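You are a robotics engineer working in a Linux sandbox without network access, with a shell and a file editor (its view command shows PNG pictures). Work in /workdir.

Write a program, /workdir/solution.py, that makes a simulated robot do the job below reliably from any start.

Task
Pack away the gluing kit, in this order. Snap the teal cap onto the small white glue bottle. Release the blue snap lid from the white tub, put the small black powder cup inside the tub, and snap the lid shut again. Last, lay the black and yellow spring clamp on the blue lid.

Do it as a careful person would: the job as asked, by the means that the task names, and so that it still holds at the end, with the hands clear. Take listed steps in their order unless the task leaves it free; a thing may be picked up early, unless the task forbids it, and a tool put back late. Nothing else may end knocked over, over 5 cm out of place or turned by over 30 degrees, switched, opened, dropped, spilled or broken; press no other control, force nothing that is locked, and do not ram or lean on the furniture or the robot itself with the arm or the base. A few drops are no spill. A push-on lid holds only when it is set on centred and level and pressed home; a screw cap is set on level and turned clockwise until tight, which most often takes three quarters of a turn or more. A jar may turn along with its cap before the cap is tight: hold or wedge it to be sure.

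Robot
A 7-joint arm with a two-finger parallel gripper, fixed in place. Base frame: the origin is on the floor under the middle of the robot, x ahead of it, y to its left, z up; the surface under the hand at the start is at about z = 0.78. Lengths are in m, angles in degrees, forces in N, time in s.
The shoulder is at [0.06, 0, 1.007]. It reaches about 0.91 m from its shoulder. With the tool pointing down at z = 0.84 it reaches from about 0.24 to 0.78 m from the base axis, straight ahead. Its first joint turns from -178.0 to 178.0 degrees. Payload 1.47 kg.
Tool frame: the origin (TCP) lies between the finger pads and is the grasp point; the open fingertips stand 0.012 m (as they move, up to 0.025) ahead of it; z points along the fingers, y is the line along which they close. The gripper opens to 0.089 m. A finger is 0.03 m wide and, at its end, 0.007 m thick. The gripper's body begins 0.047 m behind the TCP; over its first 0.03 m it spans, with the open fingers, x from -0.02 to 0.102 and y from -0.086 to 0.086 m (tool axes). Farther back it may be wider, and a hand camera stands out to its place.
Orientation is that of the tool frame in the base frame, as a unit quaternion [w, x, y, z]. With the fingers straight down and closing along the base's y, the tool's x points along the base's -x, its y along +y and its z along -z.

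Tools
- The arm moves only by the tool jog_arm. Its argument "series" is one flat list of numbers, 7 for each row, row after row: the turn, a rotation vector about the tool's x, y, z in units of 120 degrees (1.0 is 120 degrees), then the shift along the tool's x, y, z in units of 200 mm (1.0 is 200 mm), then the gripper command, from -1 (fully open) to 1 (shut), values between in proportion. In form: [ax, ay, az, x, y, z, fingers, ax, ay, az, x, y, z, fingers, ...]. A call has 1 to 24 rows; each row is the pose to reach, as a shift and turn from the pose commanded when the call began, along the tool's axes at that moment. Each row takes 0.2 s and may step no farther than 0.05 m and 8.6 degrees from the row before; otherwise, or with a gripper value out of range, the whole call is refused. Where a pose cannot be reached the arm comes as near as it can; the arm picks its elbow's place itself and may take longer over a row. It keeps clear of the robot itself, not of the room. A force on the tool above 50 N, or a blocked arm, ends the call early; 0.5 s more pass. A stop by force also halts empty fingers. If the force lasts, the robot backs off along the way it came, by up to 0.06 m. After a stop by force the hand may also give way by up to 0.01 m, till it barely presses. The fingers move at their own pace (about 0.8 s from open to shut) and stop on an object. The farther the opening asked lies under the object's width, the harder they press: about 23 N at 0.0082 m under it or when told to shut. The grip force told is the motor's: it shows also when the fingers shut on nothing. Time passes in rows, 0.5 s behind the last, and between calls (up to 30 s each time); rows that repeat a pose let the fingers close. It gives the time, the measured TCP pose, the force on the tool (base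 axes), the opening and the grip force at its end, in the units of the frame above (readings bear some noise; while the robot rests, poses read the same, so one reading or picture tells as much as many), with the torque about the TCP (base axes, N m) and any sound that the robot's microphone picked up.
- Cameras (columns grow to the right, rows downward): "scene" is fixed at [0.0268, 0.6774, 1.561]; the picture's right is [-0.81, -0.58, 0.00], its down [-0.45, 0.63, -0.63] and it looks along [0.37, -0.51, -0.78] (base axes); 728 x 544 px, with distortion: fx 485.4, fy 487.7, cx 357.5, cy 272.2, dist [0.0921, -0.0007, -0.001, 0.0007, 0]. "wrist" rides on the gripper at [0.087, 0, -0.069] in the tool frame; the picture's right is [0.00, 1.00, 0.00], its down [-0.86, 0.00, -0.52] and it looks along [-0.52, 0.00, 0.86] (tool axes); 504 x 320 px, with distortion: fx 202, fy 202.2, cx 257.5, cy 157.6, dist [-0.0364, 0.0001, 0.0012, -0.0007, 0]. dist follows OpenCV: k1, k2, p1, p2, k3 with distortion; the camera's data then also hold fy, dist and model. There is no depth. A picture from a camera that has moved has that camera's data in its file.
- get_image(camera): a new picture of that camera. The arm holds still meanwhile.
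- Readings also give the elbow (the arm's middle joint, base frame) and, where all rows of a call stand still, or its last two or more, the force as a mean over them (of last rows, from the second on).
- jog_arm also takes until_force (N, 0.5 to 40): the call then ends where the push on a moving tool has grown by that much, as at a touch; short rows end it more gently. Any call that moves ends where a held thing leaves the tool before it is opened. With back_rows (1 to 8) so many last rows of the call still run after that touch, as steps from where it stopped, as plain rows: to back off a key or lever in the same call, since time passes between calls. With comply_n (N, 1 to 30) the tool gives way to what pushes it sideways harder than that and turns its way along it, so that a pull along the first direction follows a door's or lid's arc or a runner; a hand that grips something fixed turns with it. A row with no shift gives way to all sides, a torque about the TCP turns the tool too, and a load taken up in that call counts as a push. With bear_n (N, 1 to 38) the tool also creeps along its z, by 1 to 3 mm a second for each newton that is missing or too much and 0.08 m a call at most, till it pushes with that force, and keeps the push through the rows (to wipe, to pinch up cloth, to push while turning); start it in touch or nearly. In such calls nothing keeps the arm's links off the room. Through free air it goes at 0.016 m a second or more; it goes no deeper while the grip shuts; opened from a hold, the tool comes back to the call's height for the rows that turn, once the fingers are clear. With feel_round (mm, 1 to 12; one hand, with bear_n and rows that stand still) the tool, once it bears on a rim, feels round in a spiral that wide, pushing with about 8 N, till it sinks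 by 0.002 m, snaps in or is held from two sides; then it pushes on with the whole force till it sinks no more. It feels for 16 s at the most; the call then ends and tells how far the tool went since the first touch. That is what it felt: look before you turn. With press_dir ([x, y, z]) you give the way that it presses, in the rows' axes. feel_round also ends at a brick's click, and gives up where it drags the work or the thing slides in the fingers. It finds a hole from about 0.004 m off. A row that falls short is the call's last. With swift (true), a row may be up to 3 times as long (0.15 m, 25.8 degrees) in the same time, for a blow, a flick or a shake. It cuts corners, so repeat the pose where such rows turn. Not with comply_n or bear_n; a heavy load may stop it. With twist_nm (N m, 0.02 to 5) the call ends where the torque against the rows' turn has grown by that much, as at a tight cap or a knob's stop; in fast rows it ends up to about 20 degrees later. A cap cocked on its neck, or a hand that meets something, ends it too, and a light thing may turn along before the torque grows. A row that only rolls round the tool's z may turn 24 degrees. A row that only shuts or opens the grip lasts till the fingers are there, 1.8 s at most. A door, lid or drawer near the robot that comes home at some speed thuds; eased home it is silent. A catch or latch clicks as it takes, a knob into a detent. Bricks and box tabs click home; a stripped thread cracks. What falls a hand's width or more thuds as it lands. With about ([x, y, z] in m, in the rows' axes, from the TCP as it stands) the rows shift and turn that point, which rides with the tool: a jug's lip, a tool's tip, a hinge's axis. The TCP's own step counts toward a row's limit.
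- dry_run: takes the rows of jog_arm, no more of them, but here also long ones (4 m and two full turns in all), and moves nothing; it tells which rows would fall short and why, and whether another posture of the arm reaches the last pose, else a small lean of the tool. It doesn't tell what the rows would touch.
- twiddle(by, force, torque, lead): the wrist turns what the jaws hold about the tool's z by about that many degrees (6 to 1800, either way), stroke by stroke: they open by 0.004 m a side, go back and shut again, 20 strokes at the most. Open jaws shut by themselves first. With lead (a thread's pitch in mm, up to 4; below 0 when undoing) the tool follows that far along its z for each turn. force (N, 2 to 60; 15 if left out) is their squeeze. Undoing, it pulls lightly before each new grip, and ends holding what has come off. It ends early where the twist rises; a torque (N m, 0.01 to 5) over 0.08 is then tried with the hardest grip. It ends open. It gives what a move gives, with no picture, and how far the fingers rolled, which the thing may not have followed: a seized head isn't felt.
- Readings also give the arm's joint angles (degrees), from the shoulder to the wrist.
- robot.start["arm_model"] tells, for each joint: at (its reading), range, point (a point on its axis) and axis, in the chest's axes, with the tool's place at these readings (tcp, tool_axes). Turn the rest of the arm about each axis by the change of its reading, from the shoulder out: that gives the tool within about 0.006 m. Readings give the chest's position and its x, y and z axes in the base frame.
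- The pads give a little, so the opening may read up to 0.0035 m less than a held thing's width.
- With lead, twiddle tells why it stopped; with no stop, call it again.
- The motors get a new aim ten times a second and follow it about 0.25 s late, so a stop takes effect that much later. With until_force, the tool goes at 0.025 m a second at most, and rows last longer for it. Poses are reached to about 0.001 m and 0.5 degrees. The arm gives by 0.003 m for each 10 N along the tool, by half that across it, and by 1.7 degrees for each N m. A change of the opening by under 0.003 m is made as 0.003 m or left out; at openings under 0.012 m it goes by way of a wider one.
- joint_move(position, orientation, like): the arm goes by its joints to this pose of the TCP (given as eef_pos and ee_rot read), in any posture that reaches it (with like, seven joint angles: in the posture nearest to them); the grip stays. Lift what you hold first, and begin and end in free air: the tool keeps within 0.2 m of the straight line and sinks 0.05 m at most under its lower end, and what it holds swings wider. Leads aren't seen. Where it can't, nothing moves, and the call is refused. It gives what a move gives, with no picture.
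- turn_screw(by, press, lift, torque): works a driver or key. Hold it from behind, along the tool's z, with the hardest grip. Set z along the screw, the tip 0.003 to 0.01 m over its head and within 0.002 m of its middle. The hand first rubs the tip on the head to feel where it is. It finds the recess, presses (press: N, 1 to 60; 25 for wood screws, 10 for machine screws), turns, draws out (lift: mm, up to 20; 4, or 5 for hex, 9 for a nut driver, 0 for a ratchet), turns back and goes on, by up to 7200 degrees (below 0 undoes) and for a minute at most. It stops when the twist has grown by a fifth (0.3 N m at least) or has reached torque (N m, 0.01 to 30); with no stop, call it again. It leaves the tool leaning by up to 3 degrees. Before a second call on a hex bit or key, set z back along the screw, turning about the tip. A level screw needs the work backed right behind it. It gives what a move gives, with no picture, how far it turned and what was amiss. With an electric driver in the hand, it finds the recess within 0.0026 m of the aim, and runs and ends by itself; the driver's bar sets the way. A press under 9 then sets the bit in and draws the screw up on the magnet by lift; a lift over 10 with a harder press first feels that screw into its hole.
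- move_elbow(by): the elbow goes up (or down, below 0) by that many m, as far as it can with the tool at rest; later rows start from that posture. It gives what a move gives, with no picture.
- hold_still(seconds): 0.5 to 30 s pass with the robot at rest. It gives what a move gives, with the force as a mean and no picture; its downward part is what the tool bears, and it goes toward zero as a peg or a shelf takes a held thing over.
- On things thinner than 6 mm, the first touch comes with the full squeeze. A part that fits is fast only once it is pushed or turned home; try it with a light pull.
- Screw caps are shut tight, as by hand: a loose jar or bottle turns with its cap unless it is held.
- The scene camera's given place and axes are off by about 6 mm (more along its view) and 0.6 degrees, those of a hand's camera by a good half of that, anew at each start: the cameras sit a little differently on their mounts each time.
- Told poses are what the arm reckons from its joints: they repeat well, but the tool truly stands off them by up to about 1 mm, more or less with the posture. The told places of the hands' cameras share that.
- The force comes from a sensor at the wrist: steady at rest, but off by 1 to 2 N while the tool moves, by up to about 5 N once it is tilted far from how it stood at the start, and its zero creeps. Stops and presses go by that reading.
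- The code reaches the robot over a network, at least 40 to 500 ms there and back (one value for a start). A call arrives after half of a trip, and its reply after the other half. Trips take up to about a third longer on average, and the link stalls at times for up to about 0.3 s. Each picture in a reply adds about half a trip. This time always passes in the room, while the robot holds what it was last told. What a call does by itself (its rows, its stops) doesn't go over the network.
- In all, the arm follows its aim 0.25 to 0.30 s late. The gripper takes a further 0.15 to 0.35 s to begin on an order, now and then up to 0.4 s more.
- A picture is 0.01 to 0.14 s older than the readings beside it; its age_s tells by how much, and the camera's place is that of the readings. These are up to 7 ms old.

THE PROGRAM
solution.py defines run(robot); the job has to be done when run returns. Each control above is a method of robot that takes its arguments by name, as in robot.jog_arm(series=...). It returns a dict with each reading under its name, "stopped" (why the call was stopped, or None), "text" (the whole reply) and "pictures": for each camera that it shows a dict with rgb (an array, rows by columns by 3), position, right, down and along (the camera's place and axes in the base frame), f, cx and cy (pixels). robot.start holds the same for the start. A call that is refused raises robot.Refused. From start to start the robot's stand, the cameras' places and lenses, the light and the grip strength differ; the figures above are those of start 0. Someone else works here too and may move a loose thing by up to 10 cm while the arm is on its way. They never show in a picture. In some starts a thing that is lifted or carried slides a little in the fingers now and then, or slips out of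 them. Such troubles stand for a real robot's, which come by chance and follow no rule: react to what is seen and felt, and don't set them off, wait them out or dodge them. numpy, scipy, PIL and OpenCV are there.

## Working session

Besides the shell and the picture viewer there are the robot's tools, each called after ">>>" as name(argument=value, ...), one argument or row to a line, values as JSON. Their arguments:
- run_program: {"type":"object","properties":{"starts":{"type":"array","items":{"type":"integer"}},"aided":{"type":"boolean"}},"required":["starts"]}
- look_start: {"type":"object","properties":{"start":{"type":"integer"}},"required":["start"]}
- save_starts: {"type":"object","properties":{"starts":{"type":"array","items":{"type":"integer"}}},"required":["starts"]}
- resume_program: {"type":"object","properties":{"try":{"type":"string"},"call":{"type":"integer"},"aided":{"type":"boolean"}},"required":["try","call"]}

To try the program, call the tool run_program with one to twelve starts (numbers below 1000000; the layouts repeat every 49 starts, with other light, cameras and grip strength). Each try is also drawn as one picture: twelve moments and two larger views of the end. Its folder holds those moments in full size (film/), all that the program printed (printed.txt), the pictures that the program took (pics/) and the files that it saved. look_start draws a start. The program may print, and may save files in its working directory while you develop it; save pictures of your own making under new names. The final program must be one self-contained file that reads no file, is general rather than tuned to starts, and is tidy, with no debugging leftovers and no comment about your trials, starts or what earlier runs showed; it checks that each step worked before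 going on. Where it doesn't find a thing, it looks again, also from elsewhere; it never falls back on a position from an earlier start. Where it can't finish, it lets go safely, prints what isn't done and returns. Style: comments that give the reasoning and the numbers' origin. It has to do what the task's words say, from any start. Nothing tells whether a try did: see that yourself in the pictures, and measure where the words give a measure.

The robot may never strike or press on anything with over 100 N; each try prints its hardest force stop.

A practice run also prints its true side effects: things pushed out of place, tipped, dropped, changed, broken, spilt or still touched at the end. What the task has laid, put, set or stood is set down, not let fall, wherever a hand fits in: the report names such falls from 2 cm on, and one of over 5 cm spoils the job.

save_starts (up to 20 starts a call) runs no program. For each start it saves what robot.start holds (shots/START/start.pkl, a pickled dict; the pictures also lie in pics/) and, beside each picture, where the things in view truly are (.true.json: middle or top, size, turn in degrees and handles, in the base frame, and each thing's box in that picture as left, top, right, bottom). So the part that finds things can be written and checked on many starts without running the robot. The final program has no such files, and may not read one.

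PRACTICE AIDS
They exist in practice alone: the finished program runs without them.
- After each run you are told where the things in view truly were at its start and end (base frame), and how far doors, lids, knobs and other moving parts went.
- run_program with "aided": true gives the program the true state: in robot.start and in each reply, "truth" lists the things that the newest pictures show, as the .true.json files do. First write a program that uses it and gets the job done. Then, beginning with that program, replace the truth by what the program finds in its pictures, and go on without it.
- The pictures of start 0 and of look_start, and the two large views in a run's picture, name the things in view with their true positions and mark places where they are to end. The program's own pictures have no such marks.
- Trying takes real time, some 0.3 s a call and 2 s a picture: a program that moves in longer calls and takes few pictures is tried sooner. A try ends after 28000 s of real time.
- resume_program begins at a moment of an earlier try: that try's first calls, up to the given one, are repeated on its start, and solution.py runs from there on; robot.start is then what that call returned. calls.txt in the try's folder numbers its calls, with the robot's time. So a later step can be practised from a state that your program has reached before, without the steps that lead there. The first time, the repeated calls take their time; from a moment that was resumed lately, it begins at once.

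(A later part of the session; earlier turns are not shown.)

View /tmp/m1.png

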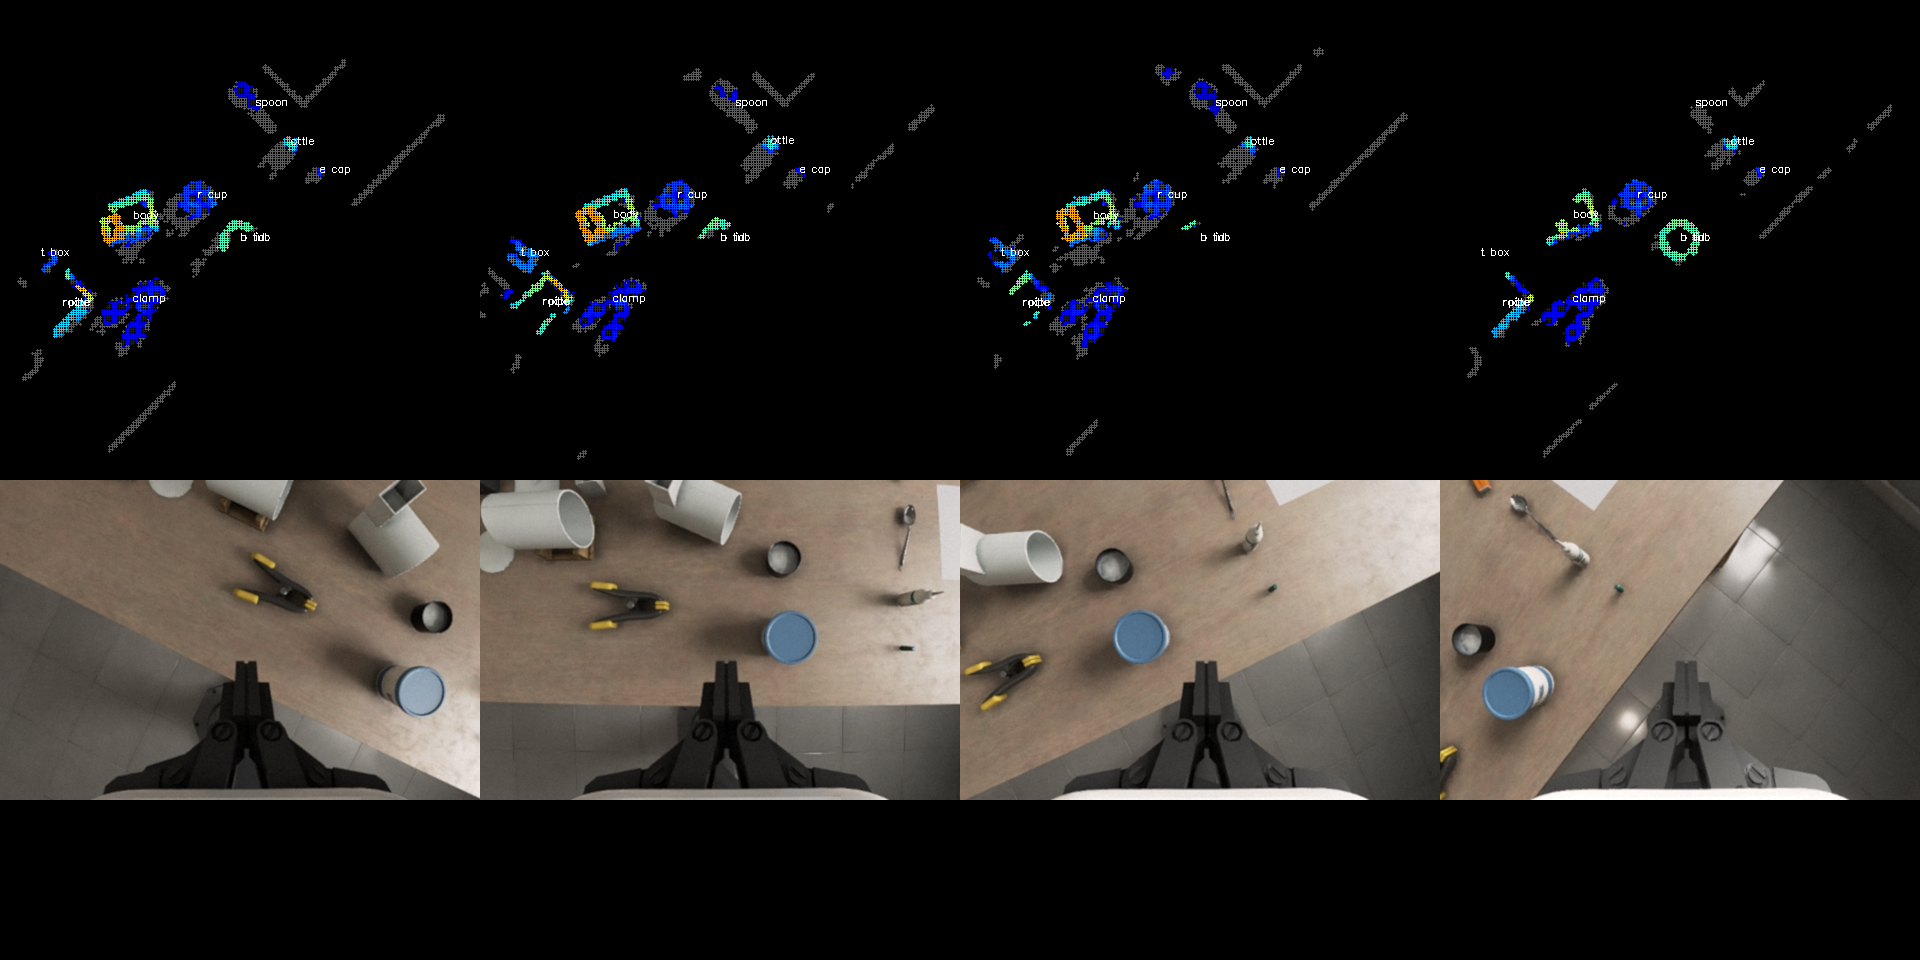

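```bash
cd /workdir && cat src/a_arm.py
```

```text
"""Pack away the gluing kit: cap the bottle, shut the powder cup in the tub, lay the clamp on the lid.

Things are found by fitting the outlines of their shapes to the edges in the hand camera's
pictures, and each is looked at again from close by just before the hand goes for it. Every
way down is guarded by the force sensor. A step counts as done when picture, touch or sound
says so; otherwise the hand lets go safely and the step begins anew with a fresh look.

Lengths are in m and angles in degrees, shapes in mm. A thing's pose is six numbers: the middle
of its underside in the base frame, and a rotation vector in radians.
"""
from collections import namedtuple
from itertools import permutations

import cv2
import numpy as np
from scipy.optimize import least_squares
from scipy.spatial import cKDTree
from scipy.spatial.transform import Rotation

UP = np.array([0.0, 0.0, 1.0])
STILL = np.zeros(3)

# From the robot's description.
WIDE = 0.089                        # the gripper's full opening
SHOULDER = np.array([0.06, 0.0])
ROUGH_TABLE = 0.78                  # good enough for the first look; a touch then gives the height


class Setback(Exception):
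    """A step didn't go as it should, and may be tried again."""


class Slip(Setback):
    """The held thing has left the fingers."""


# ---------------------------------------------------------------------------------- geometry

def heading(yaw):
    return np.array([np.cos(np.radians(yaw)), np.sin(np.radians(yaw)), 0.0])


def bearing(way):
    return np.degrees(np.arctan2(way[1], way[0]))


def azimuth(p):
    return bearing(p[:2] - SHOULDER)


def at(p, z):
    return np.array([p[0], p[1], z])


def apart(p, q):
    """The distance between two places, seen from above."""
    return np.linalg.norm(p[:2] - q[:2])


def attitude(yaw, pitch=0.0):
    """The tool's axes. At pitch 0 the fingers point down and close across the heading, along
    which the camera looks from behind them. A pitch below 0 swings the camera up."""
    return Rotation.from_euler("yz", [-pitch, yaw], degrees=True).as_matrix() @ np.diag([-1.0, 1.0, -1.0])


def upright(p, yaw=0.0):
    return np.array([*p[:3], 0.0, 0.0, np.radians(yaw)])


def posed(points, pose):
    return Rotation.from_rotvec(pose[3:6]).apply(points) + pose[:3]


def axes_of(pose):
    return Rotation.from_rotvec(pose[3:6]).as_matrix()


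def reframed(pose, axes, origin):
    """A pose given in the frame with these axes and this origin, as seen from outside it."""
    return np.array([*(axes @ pose[:3] + origin), *Rotation.from_matrix(axes @ axes_of(pose)).as_rotvec()])


# ----------------------------------------------------------------------------------- the arm

def tip_length(width):
    """How far the fingertips stand ahead of the TCP: they swing forward as they close."""
    return np.interp(width, [0, 0.04, 0.06, 0.08, WIDE], [0.024, 0.023, 0.0205, 0.0145, 0.012])


def hand_blocks(width):
    """Convex blocks (tool frame) that cover what the camera sees of fingers, links and palm."""
    half, tip = width / 2, tip_length(width)
    finger = [(half, tip), (half + 0.008, tip), (half + 0.018, tip - 0.04), (half, tip - 0.05)]
    links = [(half + 0.005, tip - 0.036), (half + 0.02, tip - 0.036), (0.08, -0.055), (half * 0.3, -0.055)]
    palm = [(x, y, z) for x in (0, 0.032) for y in (-0.05, 0.05) for z in (-0.047, -0.07)]
    return [np.array(palm)] + [np.array([(x, side * y, z) for y, z in block for x in (-0.016, 0.016)])
                               for block in (finger, links) for side in (-1, 1)]


def hand_balls(width):
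    """Balls (tool x, y, z and radius) that cover fingers, links, camera, palm and wrist."""
    half = width / 2
    jaws = [(0, side * (half + out), z, radius) for side in (-1, 1)
            for out, z, radius in ((0.004, 0.004, 0.016), (0.012, -0.02, 0.02), (0.022, -0.055, 0.024))]
    return np.array(jaws + [(0.087, 0, -0.072, 0.028), (0, 0, -0.1, 0.055), (0, 0, -0.16, 0.05),
                            (0, 0, -0.22, 0.06), (0, 0, -0.28, 0.075)])


class Arm:
    """Moves in the base frame on top of the robot's tool-relative rows."""

    def __init__(self, robot):
        self.robot = robot
        self.opening = WIDE
        self.sound = None               # the last "pop" or "snap" that was heard
        self.read(robot.start)

    def read(self, reply):
        self.p = np.array(reply["eef_pos"])
        self.axes = Rotation.from_quat(np.roll(reply["ee_rot"], -1)).as_matrix()
        self.width, self.squeeze = reply["grip_width"], reply["grasp_force"]
        self.yaw = self.unwound(bearing(self.axes[:, 1]) - 90, self.p)
        self.pitch = np.degrees(np.arctan2(self.axes[:, 2] @ heading(self.yaw), -self.axes[2, 2]))
        for line in reply["text"].splitlines():
            if line.startswith("heard"):
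                self.sound = max(("pop", "snap"), key=line.rfind) if "pop" in line or "snap" in line else self.sound

    @staticmethod
    def unwound(yaw, p):
        """The last joint has its stop where the hand faces away from the shoulder, so yaws
        are counted from there and never turn across it."""
        return azimuth(p) + (yaw - azimuth(p)) % 360

    def series(self, rows):
        fingers = np.clip(1 - 2 * self.opening / WIDE, -1, 1)
        return [float(x) for turn, shift in rows
                for x in (*self.axes.T @ turn / 120, *self.axes.T @ shift / 0.2, fingers)]

    def jog(self, rows, **options):
        """Run rows of (turn, shift) in base axes. Tells whether a touch ended them as asked."""
        reply = self.robot.jog_arm(series=self.series(rows), **options)
        self.read(reply)
        if reply["stopped"] and "left the tool" in reply["stopped"]:
            raise Slip("the held thing slipped out of the fingers")
        if reply["stopped"] and "until_force" not in options:
            raise Setback("the arm was stopped: " + reply["stopped"])
        return bool(reply["stopped"])

    def course(self, p, yaw, pitch, step):
        """Stances (x, y, z, yaw, pitch) along a straight line, each within a row's limits."""
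        start = np.array([*self.p, self.yaw, self.pitch])
        way = np.array([*p, self.unwound(yaw, p), pitch]) - start
        count = int(np.ceil(max(1, np.linalg.norm(way[:3]) / step, np.hypot(*way[3:]) / 7.5)))
        return start + way * np.arange(1, count + 1)[:, None] / count

    def row_to(self, stance):
        turn = Rotation.from_matrix(attitude(*stance[3:]) @ self.axes.T).as_rotvec(degrees=True)
        return turn, stance[:3] - self.p

    def reaches(self, p, yaw, pitch):
        stances = self.course(p, yaw, pitch, 0.04)
        rows = [self.row_to(stance) for stance in stances[::-3][::-1]]
        return "fall short" not in self.robot.dry_run(series=self.series(rows))["text"]

    def move(self, p, yaw=None, pitch=None, step=0.04, within=0.003, **options):
        """Go straight to a pose, correcting up to twice for what the joints' play leaves over.
        Tells whether a touch ended the move."""
        yaw, pitch = self.yaw if yaw is None else yaw, self.pitch if pitch is None else pitch
        arrivals = 0
        while arrivals < 3:
            stances = self.course(p, yaw, pitch, step)
            rows = [self.row_to(stance) for stance in stances[:22]]
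            if self.jog(rows + rows[-1:], **options):       # the repeated row lets the arm settle
                return True
            turn, shift = self.row_to(stances[:22][-1])
            if np.linalg.norm(shift) > 0.03 or np.linalg.norm(turn) > 8:
                raise Setback("the arm can't reach the place")
            if len(stances) <= 22:
                arrivals += 1
                if np.linalg.norm(shift) < within:
                    break
        return False

    def swing(self, p, yaw):
        """Go by the joints into the plain elbow-up posture, from wherever the wrist is wound."""
        posture = [azimuth(p), 0, 0, 100, 0, 85, 180 - (yaw - azimuth(p)) % 360]
        quaternion = np.roll(Rotation.from_matrix(attitude(yaw)).as_quat(), 1)
        self.read(self.robot.joint_move(position=[float(x) for x in p], like=[float(x) for x in posture],
                                        orientation=[float(x) for x in quaternion]))

    def feel(self, p, force=2.5, step=0.004):
        """Creep toward a place and tell whether something was met on the way. The sensor errs
        by up to 2 N in motion, so a stop counts only once a firmer try gets no farther."""
        stopped_at = None
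        while self.move(p, step=step, until_force=force):
            if stopped_at is not None and np.linalg.norm(self.p - stopped_at) < 0.003:
                return True
            stopped_at, force = self.p, force + 0.5
        return False

    def slide(self, p, force=2.5, step=0.004):
        """Go to a place along a way that ought to be free."""
        if self.feel(p, force, step) and np.linalg.norm(self.p - p) > 0.004:
            raise Setback("the hand met something on its way")

    def grip(self, opening):
        """Set the fingers; the still rows after it show whether the grip lasts."""
        self.opening = opening
        for count in (1, 3):
            self.read(self.robot.jog_arm(series=self.series([(STILL, STILL)] * count)))

    def press(self):
        """Push down harder step by step until something snaps. Push fits take 5 to 35 N. The
        arm bends sideways under load, which would tip the work, so each step steers back, and
        that steering is undone as the push eases."""
        start, steered = self.p, np.zeros(3)
        for force in range(6, 39, 4):
            if self.sound == "snap":
                break
            back = at(start - self.p, 0)
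            steered += back
            self.jog([(STILL, back)] * 5, bear_n=force)
        self.jog([(STILL, -steered * min(1, row / 5)) for row in range(1, 10)], bear_n=1)

    def lever(self, degrees, force):
        """Raise the back of the hand about the upper corner of the fingertips, in half degrees,
        while bearing straight down so that the work stays on the table."""
        turns = np.linspace(0, degrees, max(5, 2 * degrees + 1))[1:]
        self.jog([(-self.axes[:, 1] * turn, STILL) for turn in turns], bear_n=force,
                 press_dir=[float(x) for x in self.axes.T @ -UP], about=[0.012, 0, 0.011])
```

```bash
cd /workdir && cat src/b_see.py
```

```text
# -------------------------------------------------------------------------------- the things

def turned(*profiles):
    """The convex parts of a round thing as point clouds, from profiles of (radius, height)."""
    angles = np.linspace(0, 2 * np.pi, 48, endpoint=False)
    return [np.array([(r * np.cos(a), r * np.sin(a), z) for r, z in profile for a in angles]) / 1000
            for profile in profiles]


def slabs(*plans, low=4, high=22):
    """Convex parts with upright sides, from their plans (x, y), each with its mirror image."""
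    return [np.array([(x, side * y, z) for x, y in plan for z in (low, high)]) / 1000
            for plan in plans for side in ((1, -1) if min(y for _, y in plan) > 0 else (1,))]


# How a change of colour from outside a thing to inside it tells of its edge.
def bluer(change):
    return change[..., 2] - change[..., 0]


def yellower(change):
    return change[..., 1] - change[..., 2]


def darker(change):
    return -change[..., 0]


def unlike(change):
    return np.linalg.norm(change, axis=-1)


# parts: the shapes whose outline is fitted, measured in close pictures. body: all that takes up
# room. colour: what the parts must show, if anything. A true fit scores 0.6 to 0.9 in
# View.likeness, or from 0.45 on for the white bottle on light wood; chance fits stay under 0.4.
Thing = namedtuple("Thing", "name parts body contrast colour least")


def thing(name, parts, contrast, colour=None, least=0.45, rest=()):
    return Thing(name, parts, parts + list(rest), contrast, colour, least)


CAP = thing("teal cap", turned([(5.7, 0), (4.6, 26), (3.1, 27.5)]), darker, "teal")
BOTTLE = thing("glue bottle", turned([(13.2, 0), (14.2, 1.5), (14.2, 44), (12.6, 50), (8, 55)],
                                     [(8, 54), (8, 63.7), (4, 65.7)], [(3.8, 65.7), (1.1, 84.8)]), unlike, least=0.38)
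LID = thing("blue lid", turned([(44.9, 1), (44.9, 8.3), (43.4, 10)]), bluer, "blue")
TUB = thing("white tub", turned([(37.9, 0), (42.3, 68.5)]), unlike)
CUP = thing("powder cup", turned([(29.8, 0), (32, 32)]), darker)
# The clamp's x points from its handles to its jaws. Its parts are the yellow sleeves and pads.
CLAMP = thing("spring clamp", slabs([(-72, 34), (-72, 44), (-30, 42), (-30, 31)],
                                    [(58, -7.5), (58, 7.5), (76, 7.5), (76, -7.5)]), yellower, "yellow", least=0.35,
              rest=slabs([(-72, 31), (-72, 45), (5, 28), (5, 11)], [(-8, -28), (-8, 28), (45, 27), (66, 13), (66, -13), (45, -27)]))

LID_SEAT = 0.063        # the underside of the shut lid above the table
LID_TOP = 0.073
CAP_SEAT = 0.066        # the cap's mouth above the table, once it is on the bottle
CAP_RADIUS = 0.0053


# ------------------------------------------------------------------------------------ seeing

def ramp(value, none, full):
    return np.clip((value - none) / (full - none), 0, 1)


def sample(image, pixels):
    """An image's values between its pixels; 0 outside it."""
    flat = pixels.reshape(-1, pixels.shape[-2], 2).astype(np.float32)
    return cv2.remap(image, flat, None, cv2.INTER_LINEAR).reshape(pixels.shape[:-1] + image.shape[2:])


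class View:
    """An undistorted picture with its camera. mount is the camera's shift and turn from where it
    is said to be; all views of one camera share it, and so gain by a later calibration."""

    def __init__(self, picture, mount):
        self.mount = mount
        self.origin = np.array(picture["position"])
        self.axes = np.array([picture[name] for name in ("right", "down", "along")])
        self.focus = np.array([picture["f"], picture["fy"]])
        self.middle = np.array([picture["cx"], picture["cy"]])
        lens = np.array([[picture["f"], 0, picture["cx"]], [0, picture["fy"], picture["cy"]], [0, 0, 1]])
        rgb = cv2.undistort(picture["rgb"].astype(np.float32), lens, np.array(picture["dist"]))
        self.rgb = cv2.GaussianBlur(rgb, (0, 0), 0.6)
        self.open = np.zeros(rgb.shape[:2], np.float32)     # 1 where the picture can be used
        self.open[3:-3, 3:-3] = 1
        # The edges' direction as a doubled angle, so that dark-to-light and light-to-dark agree.
        # Its length nears 1 above 5 grey levels a pixel, which wood grain and noise stay under.
        across, down = (cv2.Sobel(self.rgb, cv2.CV_32F, *order) / 8 for order in ((1, 0), (0, 1)))
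        energy = (across ** 2 + down ** 2).sum(2, keepdims=True) + 5.0 ** 2
        self.edge = np.dstack([(across ** 2 - down ** 2).sum(2), 2 * (across * down).sum(2)]) / energy
        # Colours as log ratios, which brightness doesn't change; a cast shifts them by some 0.08.
        red, green, blue = np.log(self.rgb + 10).transpose(2, 0, 1)
        self.colour = dict(blue=ramp(blue - red, 0.05, 0.25) * ramp(blue - green, 0, 0.06),
                           teal=ramp(green - red, 0, 0.2) * ramp(blue - green, 0.14, 0.06) * ramp(blue - green, -0.4, -0.3),
                           yellow=ramp(green - blue, 0.35, 0.55) * ramp(red - green, 0.3, 0.2))

    def camera(self):
        """The camera's true axes (as rows) and place."""
        axes = Rotation.from_rotvec(self.mount[3:]).as_matrix() @ self.axes
        return axes, self.origin + self.mount[:3] @ axes

    def project(self, points):
        axes, origin = self.camera()
        local = (points - origin) @ axes.T
        return self.middle + self.focus * local[..., :2] / np.maximum(local[..., 2:], 0.005)

    def on_level(self, pixels, z):
        axes, origin = self.camera()
        rays = (pixels - self.middle) / self.focus @ axes[:2] + axes[2]
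        return origin + rays * ((z - origin[2]) / np.minimum(rays[:, 2], -0.05))[:, None]

    def hide(self, points, margin):
        hull = cv2.convexHull(np.clip(self.project(points), -5000, 5000).round().astype(np.int32))
        cv2.fillConvexPoly(self.open, hull, 0)
        cv2.polylines(self.open, [hull], True, 0, 2 * margin)

    def outline(self, parts, pose, count):
        """Evenly spread points on a thing's outline and halfway in from them (both in its own
        frame), and the outline's outward normals in the picture."""
        rims = []
        for part in parts:
            pixels = self.project(posed(part, pose))
            corners = cv2.convexHull(pixels.astype(np.float32), returnPoints=False)[:, 0]
            sides = np.roll(pixels[corners], -1, 0) - pixels[corners]
            lengths = np.linalg.norm(sides, axis=1) + 1e-9
            normals = sides[:, ::-1] * [1, -1] / lengths[:, None]
            rims.append((part[corners], lengths, normals, (pixels[corners] * normals).sum(1)))
        spacing = sum(rim[1].sum() for rim in rims) / count
        found = []
        for part, rim in zip(parts, rims):
            corners, lengths, normals, _ = rim
            ends = np.cumsum(lengths)
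            way = np.arange(0, ends[-1], spacing)
            side = np.searchsorted(ends, way)
            share = ((ends[side] - way) / lengths[side])[:, None]
            points = corners[side] * share + np.roll(corners, -1, 0)[side] * (1 - share)
            outside = np.ones(len(points), bool)
            for other in rims:
                if other is not rim:
                    outside &= (self.project(posed(points, pose)) @ other[2].T - other[3]).max(1) > 0.5
            found.append(np.hstack([points, (points + part.mean(0)) / 2, normals[side]])[outside])
        return np.hsplit(np.vstack(found), [3, 6])

    def likeness(self, thing, pose, shifts):
        """For each shift of the pose: the share of the outline that has an edge along it, the
        share of the inside that has the thing's colour, and the share that is in sight."""
        if np.any(np.abs(self.project(pose[:3]) - self.middle) > self.middle + 60):
            return np.zeros((3, len(shifts)))
        points, inner, normals = self.outline(thing.parts, pose, 60)
        pixels = self.project(posed(points, pose) + shifts[:, None])
        seen = sample(self.open, pixels)
        doubled = np.stack([normals[:, 0] ** 2 - normals[:, 1] ** 2, 2 * normals[:, 0] * normals[:, 1]], 1)
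        edged = (sample(self.edge, pixels) * doubled).sum(2)
        tinted = sample(self.colour[thing.colour], self.project(posed(inner, pose) + shifts[:, None])) if thing.colour else 1
        return np.array([edged * seen, tinted * seen, seen]).mean(2)

    def edges(self, thing, pose, reach):
        """Outline points, their normals, and the edges found within reach (pixels) of them."""
        points, _, normals = self.outline(thing.parts, pose, 90)
        pixels = self.project(posed(points, pose))
        steps = np.arange(-reach - 1, reach + 1.1, 0.5)
        lines = pixels[:, None] + steps[:, None] * normals[:, None]
        colours = sample(self.rgb, lines)
        slope = thing.contrast(colours[:, :-2] - colours[:, 2:]) * (sample(self.open, lines[:, 1:-1]) > 0.5)
        before, peak, after = slope[:, :-2], slope[:, 1:-1], slope[:, 2:]
        strength = np.where((peak >= before) & (peak > after) & (before * after > 0) & (peak > 5), peak, 0)
        # A faint edge close by beats a strong one farther off. A parabola gives the exact place.
        best = np.arange(len(points)), np.argmax(np.sqrt(strength) * np.exp(-0.5 * (steps[2:-2] / reach) ** 2), 1)
        offset = steps[best[1] + 2] + 0.25 * (after - before)[best] / np.maximum((2 * peak - before - after)[best], 1e-3)
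        good = (strength[best] > 0) & (sample(self.open, pixels[None])[0] > 0.5)
        return points[good], normals[good], (pixels + offset[:, None] * normals)[good]


def scores(views, thing, pose, shifts=STILL[None]):
    """How well all views together bear a pose out, from 0 to 1. What is barely in sight counts
    for little, and a good third of the inside has to show the thing's colour."""
    edged, tinted, seen = sum(view.likeness(thing, pose, shifts) for view in views)
    return edged / (seen + 0.15) * ramp(tinted / (seen + 1e-6), 0.05, 0.35)


def refine(views, thing, pose, slack, mount_slack=(0,) * 6, reaches=(4, 3, 2)):
    """Move a pose until its outline lies on the edges. slack says by how much each of its six
    numbers may be off; with mount_slack the camera's mount is corrected along with it."""
    mount = views[0].mount
    spread = np.array([*slack, *mount_slack])
    free = spread > 0
    prior = np.array([*pose, *mount])
    state, values = prior.copy(), np.zeros(free.sum())

    def cost(values, matches, noise):
        state[free] = prior[free] + values * spread[free]
        mount[:] = state[6:]
        miss = np.concatenate([((view.project(posed(points, state)) - pixels) * normals).sum(1)
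                               for view, (points, normals, pixels) in zip(views, matches)]) / noise
        # Cauchy's loss, so that edges of shadows and print don't pull.
        return np.concatenate([np.sign(miss) * np.sqrt(np.log1p(miss ** 2)), values * 1.5])

    for reach in reaches:
        matches = [view.edges(thing, state, reach) for view in views]
        values = least_squares(cost, values, args=(matches, reach / 4), ftol=1e-4).x
        cost(values, matches, 1)
    return state[:6]


def sweep(views, thing, pose, radius):
    """Slide a pose over its level in steps of 1.5 pixels; the best (score, pose) of each patch."""
    step = 1.5 * min(np.linalg.norm(view.origin - pose[:3]) / view.focus[0] for view in views)
    shifts = np.mgrid[-8:8, -8:8, :1].reshape(3, -1).T * step
    patches = np.mgrid[-30:31, -30:31, :1].reshape(3, -1).T * step * 16
    found = []
    for patch in patches[np.linalg.norm(patches, axis=1) < radius + 8 * step]:
        there = pose + [*patch, 0, 0, 0]
        score = scores(views, thing, there, shifts)
        found.append((score.max(), there + [*shifts[score.argmax()], 0, 0, 0]))
    return found


def clamp_guesses(views, z):
    """Poses of the clamp on a level, from pairs of yellow spots that lie as two of its parts do."""
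    marks = [part.mean(0) for part in CLAMP.parts]
    found = []
    for view in views:
        _, _, stats, middles = cv2.connectedComponentsWithStats((view.colour["yellow"] * view.open > 0.5).astype(np.uint8))
        largest = [i for i in np.argsort(-stats[:, cv2.CC_STAT_AREA])[1:9] if stats[i, cv2.CC_STAT_AREA] > 12]
        for a, b in permutations(view.on_level(middles[largest], z + 0.015), 2):
            for mark_a, mark_b in ((marks[0], marks[1]), (marks[0], marks[2]), (marks[1], marks[2])):
                if abs(apart(a, b) - apart(mark_a, mark_b)) < 0.012:
                    pose = upright(STILL, bearing(b - a) - bearing(mark_b - mark_a))
                    pose[:3] = at((a + b) / 2 - posed((mark_a + mark_b) / 2, pose), z)
                    shifts = np.mgrid[-3:4, -3:4, :1].reshape(3, -1).T * 0.002
                    score = scores(views, CLAMP, pose, shifts)
                    found.append((score.max(), pose + [*shifts[score.argmax()], 0, 0, 0]))
    return found


def best_fit(views, thing, guesses, slack):
    """Refine the most promising guesses; the best (score, pose), or (0, None)."""
    poses = [refine(views, thing, pose, slack) for score, pose in sorted(guesses, key=lambda guess: -guess[0])[:5] if score > 0.1]
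    return max(((scores(views, thing, pose)[0], pose) for pose in poses), key=lambda fit: fit[0], default=(0, None))


def relief(views, table):
    """Points in space on the sharp edges of a row of overlapping views. For each height in turn
    the neighbours are laid over a view; an edge is at the height where both of them match it."""
    greys = [np.log(view.rgb.mean(2) + 10) for view in views]
    details = [grey - cv2.GaussianBlur(grey, (0, 0), 3) for grey in greys]
    heights = table + np.arange(-0.04, 0.2, 0.004)
    square = np.float32([[150, 60], [350, 60], [350, 200], [150, 200]])
    points = []
    for i, view in list(enumerate(views))[1:-1]:
        rows, columns = np.nonzero((np.linalg.norm(view.edge, axis=2) > 0.7) & (cv2.erode(view.open, np.ones((9, 9))) > 0))
        misfit = np.zeros((len(heights), len(rows)))
        for level, z in enumerate(heights):
            for j in (i - 1, i + 1):
                warp = cv2.getPerspectiveTransform(views[j].project(view.on_level(square, z)).astype(np.float32), square)
                laid = cv2.warpPerspective(details[j] * views[j].open, warp, view.open.shape[::-1])
                differ, total = (cv2.blur(image, (9, 9))[rows, columns] for image in
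                                 (np.abs(details[i] - laid), np.abs(details[i]) + np.abs(laid)))
                misfit[level] += differ / (total + 1e-3) / 2        # 0 if alike, about 0.7 by chance
        best = misfit.argmin(0)
        rival = np.where(np.abs(heights[:, None] - heights[best]) > 0.015, misfit, 1).min(0)
        sure = (misfit.min(0) < np.minimum(0.35, 0.75 * rival)) & (best > 0) & (best < len(heights) - 1)
        points.append(view.on_level(np.stack([columns, rows], 1)[sure], heights[best[sure]]))
    points = np.vstack(points)
    crowded = cKDTree(points).query_ball_point(points, 0.012, return_length=True) > 12      # lone points are mismatches
    return np.unique((points[crowded] / 0.006).round(), axis=0) * 0.006
```

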